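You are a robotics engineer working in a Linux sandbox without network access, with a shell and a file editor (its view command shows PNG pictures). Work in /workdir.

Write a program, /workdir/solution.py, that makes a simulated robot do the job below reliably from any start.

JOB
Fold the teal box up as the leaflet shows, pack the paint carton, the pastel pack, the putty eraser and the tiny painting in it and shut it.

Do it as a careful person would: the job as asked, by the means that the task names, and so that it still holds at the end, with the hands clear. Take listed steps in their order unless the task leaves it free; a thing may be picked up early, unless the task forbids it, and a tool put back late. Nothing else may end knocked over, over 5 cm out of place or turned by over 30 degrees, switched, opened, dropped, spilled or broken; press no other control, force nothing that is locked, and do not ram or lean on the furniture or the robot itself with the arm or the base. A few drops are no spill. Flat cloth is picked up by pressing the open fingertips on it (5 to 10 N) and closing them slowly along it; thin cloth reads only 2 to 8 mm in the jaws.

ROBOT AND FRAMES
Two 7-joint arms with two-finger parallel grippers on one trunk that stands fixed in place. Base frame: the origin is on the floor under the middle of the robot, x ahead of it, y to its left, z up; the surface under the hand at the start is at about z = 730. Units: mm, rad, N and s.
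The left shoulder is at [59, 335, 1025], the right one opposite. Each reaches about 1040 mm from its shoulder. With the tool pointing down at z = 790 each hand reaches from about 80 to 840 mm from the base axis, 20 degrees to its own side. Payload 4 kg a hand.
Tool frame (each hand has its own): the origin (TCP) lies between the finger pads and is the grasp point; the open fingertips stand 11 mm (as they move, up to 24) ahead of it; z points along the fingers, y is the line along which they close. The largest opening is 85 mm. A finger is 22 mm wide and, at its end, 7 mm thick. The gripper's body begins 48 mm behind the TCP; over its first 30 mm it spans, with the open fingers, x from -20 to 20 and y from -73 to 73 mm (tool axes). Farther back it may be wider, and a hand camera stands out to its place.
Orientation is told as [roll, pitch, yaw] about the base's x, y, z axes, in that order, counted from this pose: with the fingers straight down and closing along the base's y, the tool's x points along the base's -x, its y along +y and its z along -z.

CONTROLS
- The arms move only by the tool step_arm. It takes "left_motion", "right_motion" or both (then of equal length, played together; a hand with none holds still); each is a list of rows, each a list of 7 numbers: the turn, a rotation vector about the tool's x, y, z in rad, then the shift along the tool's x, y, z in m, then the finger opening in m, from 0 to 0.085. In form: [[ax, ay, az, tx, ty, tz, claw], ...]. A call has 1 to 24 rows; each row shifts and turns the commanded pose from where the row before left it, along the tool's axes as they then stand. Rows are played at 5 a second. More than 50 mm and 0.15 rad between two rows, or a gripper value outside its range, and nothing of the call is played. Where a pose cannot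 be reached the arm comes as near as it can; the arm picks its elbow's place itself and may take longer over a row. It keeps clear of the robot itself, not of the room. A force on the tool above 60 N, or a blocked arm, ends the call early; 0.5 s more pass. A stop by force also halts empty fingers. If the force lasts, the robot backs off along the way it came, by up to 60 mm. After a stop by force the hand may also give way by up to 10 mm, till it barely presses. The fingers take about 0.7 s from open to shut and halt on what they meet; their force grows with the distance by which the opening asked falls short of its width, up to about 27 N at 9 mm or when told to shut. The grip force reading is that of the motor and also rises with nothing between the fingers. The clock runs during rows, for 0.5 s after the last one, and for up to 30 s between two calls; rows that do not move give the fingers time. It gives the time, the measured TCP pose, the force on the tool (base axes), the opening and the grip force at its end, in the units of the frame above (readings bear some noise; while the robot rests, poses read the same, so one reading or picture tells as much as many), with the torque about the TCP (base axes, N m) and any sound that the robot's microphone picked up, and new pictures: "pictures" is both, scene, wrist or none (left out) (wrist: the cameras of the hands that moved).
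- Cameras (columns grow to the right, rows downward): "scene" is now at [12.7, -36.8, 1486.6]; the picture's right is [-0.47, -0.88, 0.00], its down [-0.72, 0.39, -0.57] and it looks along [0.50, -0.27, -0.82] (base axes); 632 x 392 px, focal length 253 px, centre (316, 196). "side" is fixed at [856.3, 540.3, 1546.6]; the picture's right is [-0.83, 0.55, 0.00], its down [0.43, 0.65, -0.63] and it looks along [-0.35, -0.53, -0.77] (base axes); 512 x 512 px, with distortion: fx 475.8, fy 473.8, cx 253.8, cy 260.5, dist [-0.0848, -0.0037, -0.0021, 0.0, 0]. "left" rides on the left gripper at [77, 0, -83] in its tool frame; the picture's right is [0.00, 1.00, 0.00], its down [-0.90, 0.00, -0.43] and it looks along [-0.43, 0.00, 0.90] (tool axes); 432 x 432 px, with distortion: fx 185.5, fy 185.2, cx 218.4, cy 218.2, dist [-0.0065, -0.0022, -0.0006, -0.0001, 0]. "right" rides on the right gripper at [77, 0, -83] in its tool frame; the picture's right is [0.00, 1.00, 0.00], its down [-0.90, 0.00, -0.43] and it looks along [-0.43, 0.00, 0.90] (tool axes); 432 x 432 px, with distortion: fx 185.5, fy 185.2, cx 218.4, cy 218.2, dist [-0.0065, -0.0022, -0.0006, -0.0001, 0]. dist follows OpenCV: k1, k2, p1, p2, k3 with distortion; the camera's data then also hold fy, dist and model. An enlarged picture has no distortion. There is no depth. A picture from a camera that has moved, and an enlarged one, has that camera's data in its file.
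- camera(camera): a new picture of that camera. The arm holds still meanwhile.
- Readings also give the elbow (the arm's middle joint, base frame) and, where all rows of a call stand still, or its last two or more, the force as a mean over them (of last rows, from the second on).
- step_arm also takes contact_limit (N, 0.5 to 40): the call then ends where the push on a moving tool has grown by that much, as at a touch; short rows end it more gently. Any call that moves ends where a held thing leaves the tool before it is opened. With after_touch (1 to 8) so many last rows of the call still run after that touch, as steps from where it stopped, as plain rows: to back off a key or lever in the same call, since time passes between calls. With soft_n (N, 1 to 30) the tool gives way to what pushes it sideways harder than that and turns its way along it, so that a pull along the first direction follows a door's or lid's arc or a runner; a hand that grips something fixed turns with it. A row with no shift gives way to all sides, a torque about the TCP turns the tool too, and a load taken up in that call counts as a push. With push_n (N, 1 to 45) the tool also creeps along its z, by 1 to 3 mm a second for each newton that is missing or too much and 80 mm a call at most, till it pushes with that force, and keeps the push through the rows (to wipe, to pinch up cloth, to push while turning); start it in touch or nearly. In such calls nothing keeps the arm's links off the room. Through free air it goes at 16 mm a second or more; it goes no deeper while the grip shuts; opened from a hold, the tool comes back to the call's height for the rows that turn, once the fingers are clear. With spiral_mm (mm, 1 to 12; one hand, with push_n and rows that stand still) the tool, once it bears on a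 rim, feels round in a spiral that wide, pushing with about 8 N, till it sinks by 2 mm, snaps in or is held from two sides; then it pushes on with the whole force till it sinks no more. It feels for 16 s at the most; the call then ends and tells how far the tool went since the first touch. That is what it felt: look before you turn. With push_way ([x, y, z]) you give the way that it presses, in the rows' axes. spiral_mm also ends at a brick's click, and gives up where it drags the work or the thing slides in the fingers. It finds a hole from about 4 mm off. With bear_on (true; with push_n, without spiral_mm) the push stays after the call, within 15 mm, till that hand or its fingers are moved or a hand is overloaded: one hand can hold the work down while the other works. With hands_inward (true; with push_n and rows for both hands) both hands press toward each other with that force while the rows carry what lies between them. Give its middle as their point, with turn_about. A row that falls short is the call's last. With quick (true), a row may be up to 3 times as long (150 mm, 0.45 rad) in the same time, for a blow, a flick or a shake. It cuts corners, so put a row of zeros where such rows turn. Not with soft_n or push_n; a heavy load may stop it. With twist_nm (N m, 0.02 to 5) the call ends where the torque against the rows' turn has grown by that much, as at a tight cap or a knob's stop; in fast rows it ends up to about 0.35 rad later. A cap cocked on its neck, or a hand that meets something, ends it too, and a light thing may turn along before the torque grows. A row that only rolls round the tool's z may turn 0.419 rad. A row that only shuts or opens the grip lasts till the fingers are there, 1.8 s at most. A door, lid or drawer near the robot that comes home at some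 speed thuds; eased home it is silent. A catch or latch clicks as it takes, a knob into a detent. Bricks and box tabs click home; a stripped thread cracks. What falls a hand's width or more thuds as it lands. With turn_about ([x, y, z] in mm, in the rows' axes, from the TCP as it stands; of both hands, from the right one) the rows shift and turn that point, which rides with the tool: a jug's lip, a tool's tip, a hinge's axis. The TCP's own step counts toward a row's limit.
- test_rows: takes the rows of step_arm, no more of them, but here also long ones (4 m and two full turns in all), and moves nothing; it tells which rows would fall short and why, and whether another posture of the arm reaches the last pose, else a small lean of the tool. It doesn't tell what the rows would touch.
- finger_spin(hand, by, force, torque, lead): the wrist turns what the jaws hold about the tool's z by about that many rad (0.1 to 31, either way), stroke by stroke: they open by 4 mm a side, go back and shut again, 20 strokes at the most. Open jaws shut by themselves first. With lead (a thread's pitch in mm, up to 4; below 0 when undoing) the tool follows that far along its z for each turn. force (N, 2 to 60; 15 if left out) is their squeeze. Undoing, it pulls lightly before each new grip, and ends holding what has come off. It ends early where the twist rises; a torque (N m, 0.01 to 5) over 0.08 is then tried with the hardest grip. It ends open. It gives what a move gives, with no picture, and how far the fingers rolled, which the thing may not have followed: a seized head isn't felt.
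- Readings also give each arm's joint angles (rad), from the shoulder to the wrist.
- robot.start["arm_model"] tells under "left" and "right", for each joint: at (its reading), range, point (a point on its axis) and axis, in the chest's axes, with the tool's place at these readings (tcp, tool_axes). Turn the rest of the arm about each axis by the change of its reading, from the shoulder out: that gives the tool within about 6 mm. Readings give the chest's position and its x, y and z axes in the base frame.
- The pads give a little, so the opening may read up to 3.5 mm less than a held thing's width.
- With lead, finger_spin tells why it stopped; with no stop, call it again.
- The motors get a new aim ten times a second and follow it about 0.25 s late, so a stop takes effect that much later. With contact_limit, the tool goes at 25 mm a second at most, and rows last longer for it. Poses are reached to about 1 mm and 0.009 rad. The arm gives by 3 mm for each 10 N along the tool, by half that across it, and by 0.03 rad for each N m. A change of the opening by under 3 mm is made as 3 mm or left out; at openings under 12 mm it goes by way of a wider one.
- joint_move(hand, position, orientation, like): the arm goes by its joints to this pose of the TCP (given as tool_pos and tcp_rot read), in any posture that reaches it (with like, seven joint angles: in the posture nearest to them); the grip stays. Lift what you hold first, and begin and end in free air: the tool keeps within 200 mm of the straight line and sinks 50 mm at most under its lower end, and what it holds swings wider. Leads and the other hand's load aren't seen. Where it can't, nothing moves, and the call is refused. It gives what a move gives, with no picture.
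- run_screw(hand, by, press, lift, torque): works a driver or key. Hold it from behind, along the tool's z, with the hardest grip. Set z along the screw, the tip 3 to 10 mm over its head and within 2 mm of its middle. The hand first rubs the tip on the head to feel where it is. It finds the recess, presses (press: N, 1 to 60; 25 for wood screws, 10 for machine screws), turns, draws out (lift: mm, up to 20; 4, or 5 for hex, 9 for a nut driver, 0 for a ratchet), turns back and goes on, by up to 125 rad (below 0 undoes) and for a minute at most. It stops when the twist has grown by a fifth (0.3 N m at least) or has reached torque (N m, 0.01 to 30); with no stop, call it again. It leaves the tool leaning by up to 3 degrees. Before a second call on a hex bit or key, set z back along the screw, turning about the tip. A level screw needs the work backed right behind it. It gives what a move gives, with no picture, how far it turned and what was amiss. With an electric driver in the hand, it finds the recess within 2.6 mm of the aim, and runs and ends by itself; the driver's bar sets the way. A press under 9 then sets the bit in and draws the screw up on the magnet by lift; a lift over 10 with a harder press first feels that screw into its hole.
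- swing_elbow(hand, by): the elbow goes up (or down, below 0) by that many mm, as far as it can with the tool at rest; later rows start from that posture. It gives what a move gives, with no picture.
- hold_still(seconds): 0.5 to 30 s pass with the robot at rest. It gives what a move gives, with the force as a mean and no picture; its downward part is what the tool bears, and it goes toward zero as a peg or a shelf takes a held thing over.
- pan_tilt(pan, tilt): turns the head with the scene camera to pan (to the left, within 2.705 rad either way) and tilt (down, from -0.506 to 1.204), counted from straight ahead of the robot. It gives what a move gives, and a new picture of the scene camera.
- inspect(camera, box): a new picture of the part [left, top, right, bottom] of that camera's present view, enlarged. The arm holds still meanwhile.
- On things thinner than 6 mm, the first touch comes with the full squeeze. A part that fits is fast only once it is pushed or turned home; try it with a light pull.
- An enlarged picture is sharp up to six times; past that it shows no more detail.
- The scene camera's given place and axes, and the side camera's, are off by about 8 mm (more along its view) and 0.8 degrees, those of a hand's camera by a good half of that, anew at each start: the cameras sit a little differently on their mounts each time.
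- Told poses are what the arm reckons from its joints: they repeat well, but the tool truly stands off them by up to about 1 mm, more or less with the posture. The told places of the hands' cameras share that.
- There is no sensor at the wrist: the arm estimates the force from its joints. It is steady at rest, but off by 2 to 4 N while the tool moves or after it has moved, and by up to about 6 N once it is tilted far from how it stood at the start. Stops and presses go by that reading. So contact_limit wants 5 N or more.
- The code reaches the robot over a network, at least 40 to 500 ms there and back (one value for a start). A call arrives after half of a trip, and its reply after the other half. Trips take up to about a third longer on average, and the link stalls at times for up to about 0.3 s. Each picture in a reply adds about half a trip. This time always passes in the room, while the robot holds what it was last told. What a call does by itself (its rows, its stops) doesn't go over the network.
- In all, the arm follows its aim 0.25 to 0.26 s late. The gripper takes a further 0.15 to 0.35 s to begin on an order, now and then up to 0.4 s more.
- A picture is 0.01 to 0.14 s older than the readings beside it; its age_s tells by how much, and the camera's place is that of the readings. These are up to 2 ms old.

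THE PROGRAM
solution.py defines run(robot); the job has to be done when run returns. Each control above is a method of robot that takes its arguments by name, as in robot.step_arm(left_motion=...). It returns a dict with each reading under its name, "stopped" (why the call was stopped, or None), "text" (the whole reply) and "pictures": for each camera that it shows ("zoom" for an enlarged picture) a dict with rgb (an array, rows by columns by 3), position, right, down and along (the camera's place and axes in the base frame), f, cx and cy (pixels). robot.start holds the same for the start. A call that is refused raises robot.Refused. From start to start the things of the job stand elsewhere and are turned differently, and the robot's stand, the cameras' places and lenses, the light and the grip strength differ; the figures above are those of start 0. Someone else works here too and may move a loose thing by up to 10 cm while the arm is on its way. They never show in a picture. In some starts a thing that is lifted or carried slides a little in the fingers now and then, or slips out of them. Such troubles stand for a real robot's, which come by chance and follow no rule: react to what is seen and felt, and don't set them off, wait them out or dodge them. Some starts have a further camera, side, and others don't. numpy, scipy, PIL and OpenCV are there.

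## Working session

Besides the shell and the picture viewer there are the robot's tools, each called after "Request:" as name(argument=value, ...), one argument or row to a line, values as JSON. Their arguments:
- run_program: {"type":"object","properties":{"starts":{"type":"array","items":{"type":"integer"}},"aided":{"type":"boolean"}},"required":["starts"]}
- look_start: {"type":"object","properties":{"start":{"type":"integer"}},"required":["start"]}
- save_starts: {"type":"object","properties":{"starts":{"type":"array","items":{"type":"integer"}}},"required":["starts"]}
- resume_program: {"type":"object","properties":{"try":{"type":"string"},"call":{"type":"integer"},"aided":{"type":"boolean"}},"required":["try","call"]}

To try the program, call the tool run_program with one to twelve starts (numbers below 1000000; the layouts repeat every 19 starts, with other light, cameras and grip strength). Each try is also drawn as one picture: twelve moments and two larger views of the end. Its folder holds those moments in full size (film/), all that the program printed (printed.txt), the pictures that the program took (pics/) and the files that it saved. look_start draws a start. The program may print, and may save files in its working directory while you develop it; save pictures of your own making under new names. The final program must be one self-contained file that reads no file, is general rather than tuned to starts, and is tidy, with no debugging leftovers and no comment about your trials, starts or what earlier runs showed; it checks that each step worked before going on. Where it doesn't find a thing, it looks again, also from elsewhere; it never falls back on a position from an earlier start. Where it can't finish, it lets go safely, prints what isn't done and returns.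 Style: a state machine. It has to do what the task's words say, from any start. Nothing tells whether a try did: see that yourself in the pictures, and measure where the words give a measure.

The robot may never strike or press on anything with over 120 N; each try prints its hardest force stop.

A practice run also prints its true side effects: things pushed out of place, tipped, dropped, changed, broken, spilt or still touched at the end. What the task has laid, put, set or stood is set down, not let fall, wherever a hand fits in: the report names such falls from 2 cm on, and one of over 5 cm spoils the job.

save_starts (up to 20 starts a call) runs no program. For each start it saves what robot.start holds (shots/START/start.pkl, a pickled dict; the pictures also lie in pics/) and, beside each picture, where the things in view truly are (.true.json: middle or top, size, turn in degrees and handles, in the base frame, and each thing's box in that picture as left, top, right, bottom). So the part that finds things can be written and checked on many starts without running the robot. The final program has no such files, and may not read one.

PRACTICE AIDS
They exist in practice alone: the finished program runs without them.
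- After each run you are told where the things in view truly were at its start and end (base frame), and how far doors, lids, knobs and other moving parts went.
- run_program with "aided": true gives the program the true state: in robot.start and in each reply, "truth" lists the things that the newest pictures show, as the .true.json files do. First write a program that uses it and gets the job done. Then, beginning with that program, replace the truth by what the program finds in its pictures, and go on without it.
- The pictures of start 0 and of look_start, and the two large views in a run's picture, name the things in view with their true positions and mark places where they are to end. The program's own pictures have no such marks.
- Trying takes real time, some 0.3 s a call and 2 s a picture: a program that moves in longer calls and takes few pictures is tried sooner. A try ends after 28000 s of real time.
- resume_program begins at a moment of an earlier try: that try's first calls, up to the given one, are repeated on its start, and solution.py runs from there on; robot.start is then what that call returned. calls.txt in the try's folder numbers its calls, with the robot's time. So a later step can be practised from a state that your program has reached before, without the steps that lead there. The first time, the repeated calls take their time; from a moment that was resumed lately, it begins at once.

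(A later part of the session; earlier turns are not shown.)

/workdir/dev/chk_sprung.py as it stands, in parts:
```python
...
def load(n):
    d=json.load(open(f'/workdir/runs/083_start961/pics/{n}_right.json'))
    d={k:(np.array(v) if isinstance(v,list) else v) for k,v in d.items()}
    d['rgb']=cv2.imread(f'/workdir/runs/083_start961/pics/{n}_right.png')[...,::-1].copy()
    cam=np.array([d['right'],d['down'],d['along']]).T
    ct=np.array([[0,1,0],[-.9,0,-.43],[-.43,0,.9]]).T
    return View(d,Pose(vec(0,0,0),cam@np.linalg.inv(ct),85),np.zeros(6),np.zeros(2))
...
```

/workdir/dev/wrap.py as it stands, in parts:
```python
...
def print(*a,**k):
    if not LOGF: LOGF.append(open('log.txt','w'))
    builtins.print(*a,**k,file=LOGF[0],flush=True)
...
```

```bash
cd /workdir; wc -c runs/092_*/printed.txt | tail -13; python3 - <<'E'
import glob,cv2,numpy as np,json
tiles=[]
for d in sorted(glob.glob('runs/092_*')):
    fs=sorted(glob.glob(d+'/pics/*_right.png'))
    row=[]
    for f in (fs[-3],fs[-1]):
        im=cv2.imread(f)
        im=im[20:260,90:330] if f==fs[-3] else im[130:370,100:340]
        im=cv2.convertScaleAbs(im,alpha=1.25);cv2.putText(im,d[-4:],(3,14),0,.5,(0,255,255),1);row.append(im)
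    tiles.append(np.hstack(row))
    # number of close looks (hover / grip checks) while packing
    z=[json.load(open(f[:-3]+'json'))['position'][2] for f in fs[1:]]
    print(d[-4:],'hovers',sum(900<x<960 for x in z),'grip checks',sum(x<900 for x in z),end=' | ')
cv2.imwrite('pics/m092.png',np.vstack([np.hstack(tiles[i:i+3]) for i in range(0,12,3)]))
E
```

```text
0 runs/092_start2994/printed.txt
0 runs/092_start3008/printed.txt
0 runs/092_start3023/printed.txt
0 runs/092_start3045/printed.txt
0 runs/092_start3063/printed.txt
0 runs/092_start3079/printed.txt
0 runs/092_start3097/printed.txt
0 runs/092_start3119/printed.txt
0 runs/092_start3142/printed.txt
0 runs/092_start3162/printed.txt
0 runs/092_start3182/printed.txt
0 runs/092_start3202/printed.txt
0 total
2994 hovers 6 grip checks 4 | 3008 hovers 4 grip checks 4 | 3023 hovers 4 grip checks 4 | 3045 hovers 4 grip checks 4 | 3063 hovers 4 grip checks 4 | 3079 hovers 4 grip checks 4 | 3097 hovers 4 grip checks 4 | 3119 hovers 4 grip checks 4 | 3142 hovers 7 grip checks 4 | 3162 hovers 4 grip checks 4 | 3182 hovers 4 grip checks 4 | 3202 hovers 4 grip checks 4 | 
```

View /workdir/pics/m092.png

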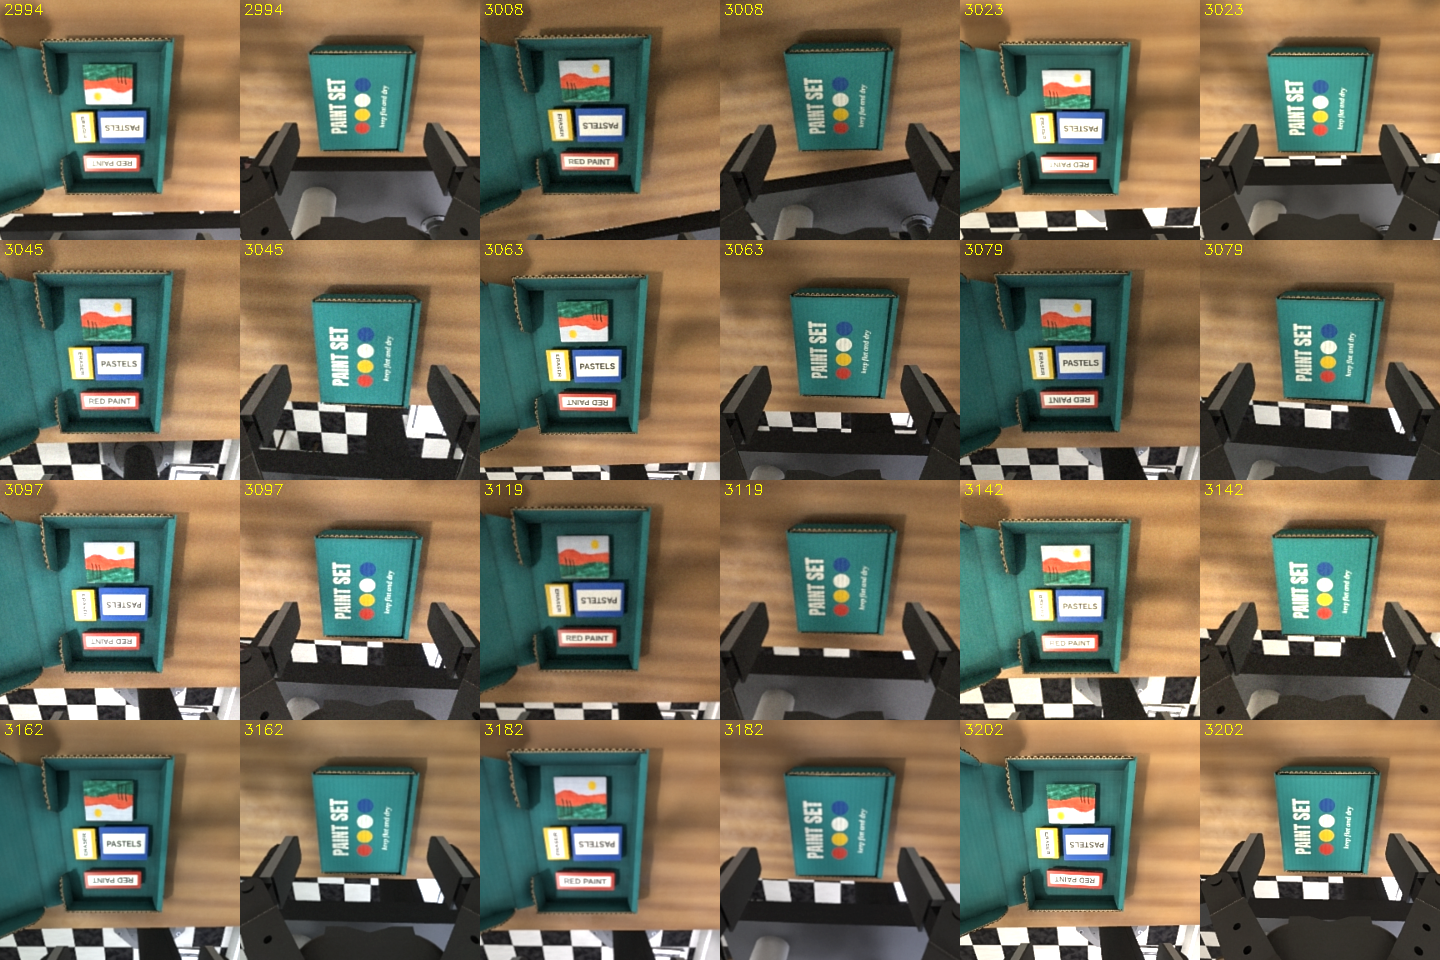

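```bash
cd /workdir; cmp solution.py final_092.py && echo same; wc -l solution.py; python -c "import ast;ast.parse(open('solution.py').read());print('ok')"; grep -n -i -E "open\(|pickle|imwrite|\.save\(|truth|debug|start [0-9]|trial" solution.py | head -20; python -c "print([(s,s%19) for s in (3223,3243,3263,3283,3303,3323,3343)])"
```

```text
same
1955 solution.py
ok
587:            trial = {id(mount): x[3 + 6 * i:9 + 6 * i] for i, mount in enumerate(mounts)}
588:            errors = np.hstack([misfit(m, frame, trial.get(id(m.view.mount))) for m in matches])
606:        trials = []
609:            trials.append((scores.max(), *shifts[scores.argmax(), 0, :2], dyaw))
610:        value, *change = max(trials)
[(3223, 12), (3243, 13), (3263, 14), (3283, 15), (3303, 16), (3323, 17), (3343, 18)]
```

Request:
run_program(
  starts=[3223,3243,3263,3283,3303,3323,3343],
  aided=false,
)

```text
start 3223: the program ran to its end; ended at 1207 s after 468 calls; force stops 0; side effects: none; picture: runs/093_start3223/film.png
truly, at the start (base frame, mm): teal box middle [488.0, 54.0, 731.0], turned 36.0 degrees; paint carton middle [444.0, -352.0, 740.0], turned 66.0 degrees; teal box inside top [487.0, 56.0, 733.0], turned 36.0 degrees; pastel pack middle [637.0, -286.0, 739.0], turned -89.0 degrees; putty eraser middle [371.0, -162.0, 738.0], turned 95.0 degrees; tiny painting middle [467.0, -244.0, 738.0], turned -116.0 degrees; teal box back wall middle [425.0, 139.0, 731.0], turned to -0.0 degrees (shut 90.0, open 0.0); teal box left back ear middle [324.0, 65.0, 731.0], turned to 0.0 degrees (shut 90.0, open 0.0); teal box right back ear middle [526.0, 214.0, 731.0], turned to 0.0 degrees (shut 90.0, open 0.0); teal box left side middle [387.0, -20.0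, 731.0], turned to 0.0 degrees (shut 90.0, open 0.0); teal box lid middle [365.0, 220.0, 731.0], turned to -0.0 degrees (shut 90.0, open 0.0); teal box right side middle [589.0, 129.0, 731.0], turned to 0.0 degrees (shut 90.0, open 0.0); teal box front wall middle [551.0, -31.0, 731.0], turned to -0.0 degrees (shut 90.0, open 0.0); teal box left lid wing middle [271.0, 154.0, 731.0], turned to 0.0 degrees (shut 90.0, open 0.0); teal box right lid wing middle [456.0, 291.0, 731.0], turned to 0.0 degrees (shut 90.0, open 0.0); teal box wall top middle [567.0, -53.0, 731.0], turned to -0.0 degrees (shut 90.0, open 0.0)
truly, at the end (base frame, mm): teal box middle [491.0, 112.0, 731.0], turned 0.0 degrees; paint carton middle [438.0, 112.0, 743.0], turned 89.0 degrees; teal box inside top [491.0, 113.0, 733.0], turned 0.0 degrees; pastel pack middle [494.0, 92.0, 742.0], turned 90.0 degrees; putty eraser middle [493.0, 155.0, 741.0], turned 0.0 degrees; tiny painting middle [549.0, 111.0, 741.0], turned -91.0 degrees; teal box wall top middle [491.0, 33.0, 780.0], turned to 87.5 degrees (shut 90.0, open 0.0); teal box front wall middle [491.0, 30.0, 756.0], turned to 89.4 degrees (shut 90.0, open 0.0); teal box inner wall middle [491.0, 37.0, 756.0], turned to 91.8 degrees (shut 90.0, open 0.0); teal box lid flap middle [491.0, 41.0, 757.0], turned to 86.0 degrees (shut 90.0, open 0.0); teal box left front ear middle [419.0, 33.0, 756.0], turned to 89.6 degrees (shut 90.0, open 0.0); teal box right front ear middle [564.0, 33.0, 756.0], turned to 89.6 degrees (shut 90.0, open 0.0); teal box lid middle [491.0, 119.0, 778.0], turned to 93.5 degrees (shut 90.0, open 0.0); teal box left side middle [389.0, 111.0, 756.0], turned to 89.4 degrees (shut 90.0, open 0.0); teal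 box left lid wing middle [393.0, 116.0, 760.0], turned to 88.4 degrees (shut 90.0, open 0.0); teal box right lid wing middle [588.0, 116.0, 760.0], turned to 91.0 degrees (shut 90.0, open 0.0)
truly, parts that move: teal box back wall turns from 90 (shut) to 0 (open) degrees: -0 at the start, -1.1 to 90.5 on the way, 87.4 at the end; teal box left back ear turns from 90 (shut) to 0 (open) degrees: 0 at the start, -27.9 to 148.3 on the way, 89.4 at the end; teal box right back ear turns from 90 (shut) to 0 (open) degrees: 0 at the start, -17.2 to 145.6 on the way, 89.4 at the end; teal box left side turns from 90 (shut) to 0 (open) degrees: 0 at the start, -0.2 to 146.4 on the way, 89.4 at the end; teal box lid turns from 90 (shut) to 0 (open) degrees: -0 at the start, -0.5 to 93.5 on the way, 93.5 at the end; teal box right side turns from 90 (shut) to 0 (open) degrees: 0 at the start, -0.1 to 142.2 on the way, 89.4 at the end; teal box front wall turns from 90 (shut) to 0 (open) degrees: -0 at the start, -0.2 to 90.7 on the way, 89.4 at the end; teal box left lid wing turns from 90 (shut) to 0 (open) degrees: 0 at the start, 0 to 148.6 on the way, 88.4 at the end

start 3243: the program ran to its end; ended at 1125 s after 451 calls; force stops 0; side effects: none; picture: runs/093_start3243/film.png
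truly, at the start (base frame, mm): teal box middle [458.0, -63.0, 731.0], turned -29.0 degrees; paint carton middle [364.0, -450.0, 740.0], turned 101.0 degrees; teal box inside top [459.0, -62.0, 733.0], turned -29.0 degrees; pastel pack middle [460.0, -322.0, 739.0], turned 39.0 degrees; putty eraser middle [719.0, -387.0, 738.0], turned -30.0 degrees; tiny painting middle [569.0, -321.0, 738.0], turned 41.0 degrees; teal box left side middle [348.0, -3.0, 731.0], turned to 0.0 degrees (shut 90.0, open 0.0); teal box left front ear middle [296.0, -97.0, 731.0], turned to -0.0 degrees (shut 90.0, open 0.0); teal box front wall middle [407.0, -156.0, 731.0], turned to -0.0 degrees (shut 90.0, open 0.0); teal box left back ear middle [398.0, 89.0, 731.0], turned to 0.0 degrees (shut 90.0, open 0.0); teal box wall top middle [394.0, -180.0, 731.0], turned to -0.0 degrees (shut 90.0, open 0.0); teal box back wall middle [509.0, 30.0, 731.0], turned to -0.0 degrees (shut 90.0, open 0.0); teal box inner wall middle [381.0, -204.0, 731.0], turned to -0.0 degrees (shut 90.0, open 0.0); teal box right side middle [568.0, -124.0, 731.0], turned to 0.0 degrees (shut 90.0, open 0.0); teal box right front ear middle [517.0, -218.0, 731.0], turned to -0.0 degrees (shut 90.0, open 0.0); teal box left lid wing middle [457.0, 176.0, 731.0], turned to 0.0 degrees (shut 90.0, open 0.0)
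truly, at the end (base frame, mm): teal box middle [461.0, 121.0, 731.0], turned -2.0 degrees; paint carton middle [405.0, 122.0, 743.0], turned -91.0 degrees; teal box inside top [461.0, 123.0, 733.0], turned -2.0 degrees; pastel pack middle [463.0, 101.0, 742.0], turned -92.0 degrees; putty eraser middle [461.0, 161.0, 741.0], turned -2.0 degrees; tiny painting middle [518.0, 120.0, 741.0], turned 88.0 degrees; teal box wall top middle [459.0, 42.0, 780.0], turned to 86.3 degrees (shut 90.0, open 0.0); teal box front wall middle [459.0, 39.0, 756.0], turned to 89.4 degrees (shut 90.0, open 0.0); teal box inner wall middle [459.0, 46.0, 756.0], turned to 93.1 degrees (shut 90.0, open 0.0); teal box lid flap middle [459.0, 51.0, 757.0], turned to 85.7 degrees (shut 90.0, open 0.0); teal box right front ear middle [532.0, 40.0, 756.0], turned to 89.6 degrees (shut 90.0, open 0.0); teal box left front ear middle [387.0, 45.0, 756.0], turned to 89.6 degrees (shut 90.0, open 0.0); teal box lid middle [462.0, 128.0, 778.0], turned to 93.7 degrees (shut 90.0, open 0.0); teal box right side middle [563.0, 118.0, 756.0], turned to 89.4 degrees (shut 90.0, open 0.0); teal box right lid wing middle [559.0, 122.0, 759.0], turned to 89.3 degrees (shut 90.0, open 0.0); teal box left lid wing middle [365.0, 128.0, 759.0], turned to 92.1 degrees (shut 90.0, open 0.0)
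truly, parts that move: teal box left side turns from 90 (shut) to 0 (open) degrees: 0 at the start, 0 to 146.7 on the way, 89.4 at the end; teal box left front ear turns from 90 (shut) to 0 (open) degrees: -0 at the start, -27.9 to 145.9 on the way, 89.6 at the end; teal box front wall turns from 90 (shut) to 0 (open) degrees: -0 at the start, -0.1 to 90.6 on the way, 89.4 at the end; teal box left back ear turns from 90 (shut) to 0 (open) degrees: 0 at the start, -27.9 to 147.8 on the way, 89.4 at the end; teal box wall top turns from 90 (shut) to 0 (open) degrees: -0 at the start, -0 to 89.6 on the way, 86.3 at the end; teal box back wall turns from 90 (shut) to 0 (open) degrees: -0 at the start, -1.1 to 90.7 on the way, 87.4 at the end; teal box inner wall turns from 90 (shut) to 0 (open) degrees: -0 at the start, -0 to 122.7 on the way, 93.1 at the end; teal box right side turns from 90 (shut) to 0 (open) degrees: 0 at the start, 0 to 141.6 on the way, 89.4 at the end

start 3263: the program ran to its end; ended at 1125 s after 436 calls; force stops 0; side effects: none; picture: runs/093_start3263/film.png
truly, at the start (base frame, mm): teal box middle [454.0, 86.0, 731.0], turned -21.0 degrees; paint carton middle [468.0, -303.0, 740.0], turned -108.0 degrees; teal box inside top [455.0, 87.0, 733.0], turned -21.0 degrees; pastel pack middle [509.0, -165.0, 739.0], turned 20.0 degrees; putty eraser middle [665.0, -168.0, 738.0], turned 1.0 degrees; tiny painting middle [615.0, -251.0, 738.0], turned -157.0 degrees; teal box back wall middle [492.0, 185.0, 731.0], turned to -0.0 degrees (shut 90.0, open 0.0); teal box right back ear middle [609.0, 139.0, 731.0], turned to 0.0 degrees (shut 90.0, open 0.0); teal box right side middle [572.0, 41.0, 731.0],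 turned to 0.0 degrees (shut 90.0, open 0.0); teal box lid middle [528.0, 279.0, 731.0], turned to 0.0 degrees (shut 90.0, open 0.0); teal box right lid wing middle [637.0, 240.0, 731.0], turned to 0.0 degrees (shut 90.0, open 0.0); teal box left back ear middle [375.0, 229.0, 731.0], turned to 0.0 degrees (shut 90.0, open 0.0); teal box left side middle [337.0, 131.0, 731.0], turned to 0.0 degrees (shut 90.0, open 0.0); teal box front wall middle [416.0, -13.0, 731.0], turned to -0.0 degrees (shut 90.0, open 0.0); teal box right front ear middle [533.0, -59.0, 731.0], turned to -0.0 degrees (shut 90.0, open 0.0); teal box left lid wing middle [421.0, 323.0, 731.0], turned to 0.0 degrees (shut 90.0, open 0.0)
truly, at the end (base frame, mm): teal box middle [453.0, 158.0, 731.0], turned 0.0 degrees; paint carton middle [399.0, 159.0, 743.0], turned -91.0 degrees; teal box inside top [453.0, 160.0, 733.0], turned 0.0 degrees; pastel pack middle [454.0, 141.0, 742.0], turned -90.0 degrees; putty eraser middle [455.0, 200.0, 741.0], turned -1.0 degrees; tiny painting middle [512.0, 158.0, 741.0], turned -91.0 degrees; teal box wall top middle [453.0, 80.0, 780.0], turned to 86.3 degrees (shut 90.0, open 0.0); teal box front wall middle [453.0, 76.0, 756.0], turned to 89.4 degrees (shut 90.0, open 0.0); teal box inner wall middle [453.0, 83.0, 756.0], turned to 92.9 degrees (shut 90.0, open 0.0); teal box lid flap middle [453.0, 88.0, 756.0], turned to 85.7 degrees (shut 90.0, open 0.0); teal box right front ear middle [525.0, 79.0, 756.0], turned to 89.6 degrees (shut 90.0, open 0.0); teal box left front ear middle [380.0, 80.0, 756.0], turned to 89.6 degrees (shut 90.0, open 0.0); teal box lid middle [453.0, 165.0, 778.0], turned to 94.0 degrees (shut 90.0, open 0.0); teal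 box right side middle [555.0, 157.0, 756.0], turned to 89.4 degrees (shut 90.0, open 0.0); teal box right lid wing middle [551.0, 162.0, 759.0], turned to 89.1 degrees (shut 90.0, open 0.0); teal box left side middle [351.0, 159.0, 756.0], turned to 89.4 degrees (shut 90.0, open 0.0)
truly, parts that move: teal box back wall turns from 90 (shut) to 0 (open) degrees: -0 at the start, -1 to 90.8 on the way, 87.5 at the end; teal box right back ear turns from 90 (shut) to 0 (open) degrees: 0 at the start, -17.2 to 147.3 on the way, 89.5 at the end; teal box right side turns from 90 (shut) to 0 (open) degrees: 0 at the start, 0 to 142.2 on the way, 89.4 at the end; teal box lid turns from 90 (shut) to 0 (open) degrees: 0 at the start, -0.5 to 94 on the way, 94 at the end; teal box right lid wing turns from 90 (shut) to 0 (open) degrees: 0 at the start, -0.1 to 150 on the way, 89.1 at the end; teal box left back ear turns from 90 (shut) to 0 (open) degrees: 0 at the start, -27.9 to 146.7 on the way, 89.5 at the end; teal box left side turns from 90 (shut) to 0 (open) degrees: 0 at the start, 0 to 146.7 on the way, 89.4 at the end; teal box front wall turns from 90 (shut) to 0 (open) degrees: -0 at the start, -0.2 to 90.6 on the way, 89.4 at the end

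start 3283: the program ran to its end; ended at 1130 s after 465 calls; force stops 1, the hardest at 60 N; side effects: none; picture: runs/093_start3283/film.png
truly, at the start (base frame, mm): teal box middle [435.0, 46.0, 731.0], turned 9.0 degrees; paint carton middle [352.0, -212.0, 740.0], turned 90.0 degrees; teal box inside top [435.0, 48.0, 733.0], turned 9.0 degrees; pastel pack middle [474.0, -259.0, 739.0], turned 171.0 degrees; putty eraser middle [600.0, -325.0, 738.0], turned 82.0 degrees; tiny painting middle [644.0, -217.0, 738.0], turned 165.0 degrees; teal box right side middle [559.0, 65.0, 731.0], turned to 0.0 degrees (shut 90.0, open 0.0); teal box right back ear middle [543.0, 169.0, 731.0], turned to 0.0 degrees (shut 90.0, open 0.0); teal box back wall middle [419.0, 151.0, 731.0], turned to -0.0 degrees (shut 90.0, open 0.0); teal box right front ear middle [575.0, -41.0, 731.0], turned to -0.0 degrees (shut 90.0, open 0.0); box leaflet middle [775.0, 175.0, 863.0], turned -80.0 degrees; teal box front wall middle [451.0, -58.0, 731.0], turned to -0.0 degrees (shut 90.0, open 0.0); teal box right lid wing middle [518.0, 271.0, 731.0], turned to 0.0 degrees (shut 90.0, open 0.0); teal box wall top middle [455.0, -85.0, 731.0], turned to -0.0 degrees (shut 90.0, open 0.0); teal box lid middle [404.0, 250.0, 731.0], turned to -0.0 degrees (shut 90.0, open 0.0); teal box inner wall middle [459.0, -112.0, 731.0], turned to -0.0 degrees (shut 90.0, open 0.0)
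truly, at the end (base frame, mm): teal box middle [458.0, 155.0, 731.0], turned -1.0 degrees; paint carton middle [402.0, 156.0, 743.0], turned 89.0 degrees; teal box inside top [458.0, 157.0, 733.0], turned -1.0 degrees; pastel pack middle [459.0, 135.0, 742.0], turned 89.0 degrees; putty eraser middle [459.0, 198.0, 741.0], turned -1.0 degrees; tiny painting middle [514.0, 154.0, 741.0], turned -91.0 degrees; teal box wall top middle [456.0, 77.0, 780.0], turned to 86.5 degrees (shut 90.0, open 0.0); teal box front wall middle [456.0, 73.0, 756.0], turned to 89.4 degrees (shut 90.0, open 0.0); teal box inner wall middle [456.0, 80.0, 756.0], turned to 92.6 degrees (shut 90.0, open 0.0); teal box lid flap middle [456.0, 85.0, 755.0], turned to 85.3 degrees (shut 90.0, open 0.0); teal box right front ear middle [528.0, 75.0, 756.0], turned to 89.6 degrees (shut 90.0, open 0.0); teal box left front ear middle [383.0, 78.0, 756.0], turned to 89.6 degrees (shut 90.0, open 0.0); teal box lid middle [458.0, 162.0, 777.0], turned to 94.4 degrees (shut 90.0, open 0.0); teal box right side middle [559.0, 153.0, 756.0], turned to 89.5 degrees (shut 90.0, open 0.0); teal box right lid wing middle [555.0, 158.0, 758.0], turned to 88.8 degrees (shut 90.0, open 0.0); teal box left side middle [356.0, 157.0, 756.0], turned to 89.5 degrees (shut 90.0, open 0.0)
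truly, parts that move: teal box right side turns from 90 (shut) to 0 (open) degrees: 0 at the start, 0 to 143.1 on the way, 89.5 at the end; teal box right back ear turns from 90 (shut) to 0 (open) degrees: 0 at the start, -19.7 to 147.2 on the way, 89.5 at the end; teal box back wall turns from 90 (shut) to 0 (open) degrees: -0 at the start, -1.5 to 90.5 on the way, 87.5 at the end; teal box right front ear turns from 90 (shut) to 0 (open) degrees: -0 at the start, -19.7 to 143.9 on the way, 89.6 at the end; teal box front wall turns from 90 (shut) to 0 (open) degrees: -0 at the start, -0.1 to 90.7 on the way, 89.4 at the end; teal box right lid wing turns from 90 (shut) to 0 (open) degrees: 0 at the start, 0 to 149.4 on the way, 88.8 at the end; teal box wall top turns from 90 (shut) to 0 (open) degrees: -0 at the start, -0 to 90.2 on the way, 86.5 at the end; teal box lid turns from 90 (shut) to 0 (open) degrees: -0 at the start, -0.4 to 94.4 on the way, 94.4 at the end

start 3303: the program ran to its end; ended at 1154 s after 461 calls; force stops 0; side effects: none; picture: runs/093_start3303/film.png
truly, at the start (base frame, mm): teal box middle [504.0, 48.0, 731.0], turned -15.0 degrees; paint carton middle [467.0, -209.0, 740.0], turned 176.0 degrees; teal box inside top [505.0, 50.0, 733.0], turned -15.0 degrees; pastel pack middle [721.0, -344.0, 739.0], turned 77.0 degrees; putty eraser middle [501.0, -344.0, 738.0], turned 78.0 degrees; tiny painting middle [408.0, -281.0, 738.0], turned 149.0 degrees; teal box left side middle [383.0, 81.0, 731.0], turned to 0.0 degrees (shut 90.0, open 0.0); teal box left front ear middle [355.0, -22.0, 731.0], turned to -0.0 degrees (shut 90.0, open 0.0); teal box left back ear middle [411.0, 183.0, 731.0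], turned to 0.0 degrees (shut 90.0, open 0.0); teal box front wall middle [476.0, -54.0, 731.0], turned to -0.0 degrees (shut 90.0, open 0.0); teal box wall top middle [469.0, -80.0, 731.0], turned to -0.0 degrees (shut 90.0, open 0.0); teal box inner wall middle [462.0, -106.0, 731.0], turned to -0.0 degrees (shut 90.0, open 0.0); teal box back wall middle [533.0, 150.0, 731.0], turned to -0.0 degrees (shut 90.0, open 0.0); teal box left lid wing middle [449.0, 281.0, 731.0], turned to 0.0 degrees (shut 90.0, open 0.0); teal box right side middle [626.0, 15.0, 731.0], turned to 0.0 degrees (shut 90.0, open 0.0); teal box right front ear middle [597.0, -89.0, 731.0], turned to -0.0 degrees (shut 90.0, open 0.0)
truly, at the end (base frame, mm): teal box middle [466.0, 144.0, 731.0], turned -2.0 degrees; paint carton middle [410.0, 145.0, 743.0], turned 87.0 degrees; teal box inside top [466.0, 146.0, 733.0], turned -2.0 degrees; pastel pack middle [466.0, 123.0, 742.0], turned 88.0 degrees; putty eraser middle [468.0, 184.0, 741.0], turned -2.0 degrees; tiny painting middle [525.0, 140.0, 741.0], turned -92.0 degrees; teal box wall top middle [463.0, 65.0, 780.0], turned to 87.6 degrees (shut 90.0, open 0.0); teal box front wall middle [463.0, 62.0, 756.0], turned to 89.4 degrees (shut 90.0, open 0.0); teal box inner wall middle [463.0, 69.0, 756.0], turned to 91.6 degrees (shut 90.0, open 0.0); teal box lid flap middle [463.0, 74.0, 759.0], turned to 86.8 degrees (shut 90.0, open 0.0); teal box right front ear middle [536.0, 63.0, 756.0], turned to 89.6 degrees (shut 90.0, open 0.0); teal box left front ear middle [390.0, 68.0, 756.0], turned to 89.6 degrees (shut 90.0, open 0.0); teal box lid middle [466.0, 151.0, 779.0], turned to 92.8 degrees (shut 90.0, open 0.0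); teal box right lid wing middle [563.0, 145.0, 761.0], turned to 90.3 degrees (shut 90.0, open 0.0); teal box right side middle [567.0, 141.0, 756.0], turned to 89.2 degrees (shut 90.0, open 0.0); teal box left lid wing middle [368.0, 151.0, 761.0], turned to 87.7 degrees (shut 90.0, open 0.0)
truly, parts that move: teal box left side turns from 90 (shut) to 0 (open) degrees: 0 at the start, 0 to 146.7 on the way, 89.2 at the end; teal box left front ear turns from 90 (shut) to 0 (open) degrees: -0 at the start, -27.9 to 143.3 on the way, 89.6 at the end; teal box left back ear turns from 90 (shut) to 0 (open) degrees: 0 at the start, -27.9 to 147 on the way, 89.4 at the end; teal box front wall turns from 90 (shut) to 0 (open) degrees: -0 at the start, -0.1 to 90.6 on the way, 89.4 at the end; teal box wall top turns from 90 (shut) to 0 (open) degrees: -0 at the start, -0 to 89.8 on the way, 87.6 at the end; teal box inner wall turns from 90 (shut) to 0 (open) degrees: -0 at the start, -0 to 123.2 on the way, 91.6 at the end; teal box back wall turns from 90 (shut) to 0 (open) degrees: -0 at the start, -1.3 to 90.5 on the way, 87.4 at the end; teal box left lid wing turns from 90 (shut) to 0 (open) degrees: 0 at the start, -0.5 to 158.5 on the way, 87.7 at the end

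start 3323: the program ran to its end; ended at 1195 s after 436 calls; force stops 0; side effects: none; picture: runs/093_start3323/film.png
truly, at the start (base frame, mm): teal box middle [572.0, 69.0, 731.0], turned 16.0 degrees; paint carton middle [435.0, -315.0, 740.0], turned -103.0 degrees; teal box inside top [571.0, 70.0, 733.0], turned 16.0 degrees; pastel pack middle [645.0, -364.0, 739.0], turned -84.0 degrees; putty eraser middle [569.0, -225.0, 738.0], turned 46.0 degrees; tiny painting middle [663.0, -177.0, 738.0], turned -21.0 degrees; teal box back wall middle [543.0, 170.0, 731.0], turned to -0.0 degrees (shut 90.0, open 0.0); teal box left back ear middle [422.0, 136.0, 731.0], turned to 0.0 degrees (shut 90.0, open 0.0); teal box left side middle [451.0, 35.0, 731.0], turned to 0.0 degrees (shut 90.0, open 0.0); teal box lid middle [516.0, 267.0, 731.0], turned to 0.0 degrees (shut 90.0, open 0.0); teal box right back ear middle [664.0, 204.0, 731.0], turned to 0.0 degrees (shut 90.0, open 0.0); teal box right side middle [693.0, 102.0, 731.0], turned to 0.0 degrees (shut 90.0, open 0.0); teal box front wall middle [600.0, -33.0, 731.0], turned to -0.0 degrees (shut 90.0, open 0.0); teal box left lid wing middle [404.0, 239.0, 731.0], turned to 0.0 degrees (shut 90.0, open 0.0); teal box left front ear middle [480.0, -69.0, 731.0], turned to -0.0 degrees (shut 90.0, open 0.0); teal box wall top middle [608.0, -60.0, 731.0], turned to -0.0 degrees (shut 90.0, open 0.0)
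truly, at the end (base frame, mm): teal box middle [458.0, 138.0, 731.0], turned -1.0 degrees; paint carton middle [402.0, 140.0, 743.0], turned -91.0 degrees; teal box inside top [458.0, 140.0, 733.0], turned -1.0 degrees; putty eraser middle [458.0, 181.0, 741.0], turned 0.0 degrees; tiny painting middle [517.0, 138.0, 741.0], turned 90.0 degrees; teal box wall top middle [457.0, 60.0, 780.0], turned to 86.4 degrees (shut 90.0, open 0.0); teal box front wall middle [457.0, 57.0, 756.0], turned to 89.4 degrees (shut 90.0, open 0.0); teal box inner wall middle [457.0, 64.0, 756.0], turned to 93.1 degrees (shut 90.0, open 0.0); teal box lid flap middle [457.0, 68.0, 757.0], turned to 85.8 degrees (shut 90.0, open 0.0); teal box right front ear middle [530.0, 59.0, 756.0], turned to 89.6 degrees (shut 90.0, open 0.0); teal box left front ear middle [385.0, 61.0, 756.0], turned to 89.6 degrees (shut 90.0, open 0.0); teal box lid middle [458.0, 145.0, 778.0], turned to 93.5 degrees (shut 90.0, open 0.0); teal box right lid wing middle [555.0, 142.0, 760.0], turned to 89.6 degrees (shut 90.0, open 0.0); teal box right side middle [560.0, 137.0, 756.0], turned to 89.4 degrees (shut 90.0, open 0.0); teal box left side middle [356.0, 139.0, 756.0], turned to 89.4 degrees (shut 90.0, open 0.0); teal box left lid wing middle [360.0, 144.0, 760.0], turned to 87.7 degrees (shut 90.0, open 0.0)
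truly, parts that move: teal box back wall turns from 90 (shut) to 0 (open) degrees: -0 at the start, -1.1 to 90.7 on the way, 87.4 at the end; teal box left back ear turns from 90 (shut) to 0 (open) degrees: 0 at the start, -27.9 to 147.2 on the way, 89.4 at the end; teal box left side turns from 90 (shut) to 0 (open) degrees: 0 at the start, 0 to 146.5 on the way, 89.4 at the end; teal box lid turns from 90 (shut) to 0 (open) degrees: 0 at the start, -0.5 to 93.5 on the way, 93.5 at the end; teal box right back ear turns from 90 (shut) to 0 (open) degrees: 0 at the start, -18.3 to 145.5 on the way, 89.4 at the end; teal box right side turns from 90 (shut) to 0 (open) degrees: 0 at the start, 0 to 142.6 on the way, 89.4 at the end; teal box front wall turns from 90 (shut) to 0 (open) degrees: -0 at the start, -0.1 to 90.6 on the way, 89.4 at the end; teal box left lid wing turns from 90 (shut) to 0 (open) degrees: 0 at the start, 0 to 146.6 on the way, 87.7 at the end

start 3343: the program ran to its end; ended at 1221 s after 435 calls; force stops 0; side effects: none; picture: runs/093_start3343/film.png
truly, at the start (base frame, mm): teal box middle [467.0, -17.0, 731.0], turned -8.0 degrees; paint carton middle [482.0, -296.0, 740.0], turned 117.0 degrees; teal box inside top [467.0, -16.0, 733.0], turned -8.0 degrees; pastel pack middle [591.0, -361.0, 739.0], turned -8.0 degrees; putty eraser middle [701.0, -410.0, 738.0], turned 116.0 degrees; tiny painting middle [700.0, -262.0, 738.0], turned 34.0 degrees; teal box left side middle [343.0, 1.0, 731.0], turned to 0.0 degrees (shut 90.0, open 0.0); teal box left back ear middle [358.0, 105.0, 731.0], turned to 0.0 degrees (shut 90.0, open 0.0); teal box back wall middle [482.0, 87.0, 731.0], turned to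 -0.0 degrees (shut 90.0, open 0.0); teal box left front ear middle [327.0, -105.0, 731.0], turned to -0.0 degrees (shut 90.0, open 0.0); teal box front wall middle [452.0, -122.0, 731.0], turned to -0.0 degrees (shut 90.0, open 0.0); teal box wall top middle [448.0, -149.0, 731.0], turned to -0.0 degrees (shut 90.0, open 0.0); teal box left lid wing middle [383.0, 207.0, 731.0], turned to 0.0 degrees (shut 90.0, open 0.0); teal box inner wall middle [444.0, -176.0, 731.0], turned to -0.0 degrees (shut 90.0, open 0.0); teal box lid middle [497.0, 187.0, 731.0], turned to 0.0 degrees (shut 90.0, open 0.0); teal box right side middle [591.0, -36.0, 731.0], turned to 0.0 degrees (shut 90.0, open 0.0)
truly, at the end (base frame, mm): teal box middle [446.0, 150.0, 731.0], turned -1.0 degrees; paint carton middle [392.0, 153.0, 743.0], turned 89.0 degrees; teal box inside top [446.0, 152.0, 733.0], turned -1.0 degrees; pastel pack middle [449.0, 131.0, 742.0], turned -92.0 degrees; putty eraser middle [447.0, 192.0, 741.0], turned -1.0 degrees; tiny painting middle [502.0, 148.0, 741.0], turned 88.0 degrees; teal box wall top middle [444.0, 72.0, 780.0], turned to 86.2 degrees (shut 90.0, open 0.0); teal box front wall middle [444.0, 68.0, 756.0], turned to 89.4 degrees (shut 90.0, open 0.0); teal box inner wall middle [444.0, 75.0, 756.0], turned to 93.0 degrees (shut 90.0, open 0.0); teal box lid flap middle [445.0, 80.0, 758.0], turned to 86.3 degrees (shut 90.0, open 0.0); teal box right front ear middle [517.0, 70.0, 756.0], turned to 89.6 degrees (shut 90.0, open 0.0); teal box left front ear middle [372.0, 74.0, 756.0], turned to 89.6 degrees (shut 90.0, open 0.0); teal box lid middle [447.0, 157.0, 778.0], turned to 93.4 degrees (shut 90.0, open 0.0); teal box right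 side middle [548.0, 147.0, 756.0], turned to 89.3 degrees (shut 90.0, open 0.0); teal box right lid wing middle [544.0, 152.0, 760.0], turned to 87.7 degrees (shut 90.0, open 0.0); teal box left lid wing middle [349.0, 157.0, 760.0], turned to 89.4 degrees (shut 90.0, open 0.0)
truly, parts that move: teal box left side turns from 90 (shut) to 0 (open) degrees: 0 at the start, 0 to 146.6 on the way, 89.1 at the end; teal box left back ear turns from 90 (shut) to 0 (open) degrees: 0 at the start, -27.9 to 146.7 on the way, 89.4 at the end; teal box back wall turns from 90 (shut) to 0 (open) degrees: -0 at the start, -1 to 90.8 on the way, 87.4 at the end; teal box left front ear turns from 90 (shut) to 0 (open) degrees: -0 at the start, -27.9 to 146.9 on the way, 89.6 at the end; teal box front wall turns from 90 (shut) to 0 (open) degrees: -0 at the start, -0.1 to 90.7 on the way, 89.4 at the end; teal box wall top turns from 90 (shut) to 0 (open) degrees: -0 at the start, -0 to 89 on the way, 86.2 at the end; teal box left lid wing turns from 90 (shut) to 0 (open) degrees: 0 at the start, -0.2 to 152.9 on the way, 89.4 at the end; teal box inner wall turns from 90 (shut) to 0 (open) degrees: -0 at the start, -0 to 124.1 on the way, 93 at the end
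```

```bash
cd /workdir; for d in runs/093_*; do echo "== $d: printed: $(wc -c < $d/printed.txt)"; cat $d/printed.txt | head; done; ls runs/093_start3283 runs/093_start3283/film; head -5 runs/093_start3283/calls.txt | cut -c1-400; grep -n -i -E "force|stopp" runs/093_start3283/calls.txt | cut -c1-400 | head -40; ls src; ls *.py *.sh
```

```text
== runs/093_start3223: printed: 0
== runs/093_start3243: printed: 0
== runs/093_start3263: printed: 0
== runs/093_start3283: printed: 0
== runs/093_start3303: printed: 0
== runs/093_start3323: printed: 0
== runs/093_start3343: printed: 0
runs/093_start3283:
calls.txt
film
film.png
pics
printed.txt
solution.py

runs/093_start3283/film:
00_0s.png
01_49s.png
02_88s.png
03_132s.png
04_191s.png
05_271s.png
06_347s.png
07_482s.png
08_674s.png
09_833s.png
10_983s.png
11_1130s.png
1 1.4 s step_arm
2 2.1 s step_arm
3 3.1 s step_arm
4 3.9 s step_arm
5 8.2 s joint_move
a_rig.py
b_model.py
c_vision.py
d_room.py
e_folder.py
e_packer.py
f_job.py
build.sh
fallback_065.py
final_082.py
final_092.py
info.py
info2.py
mont.py
rect.py
solution.py
```

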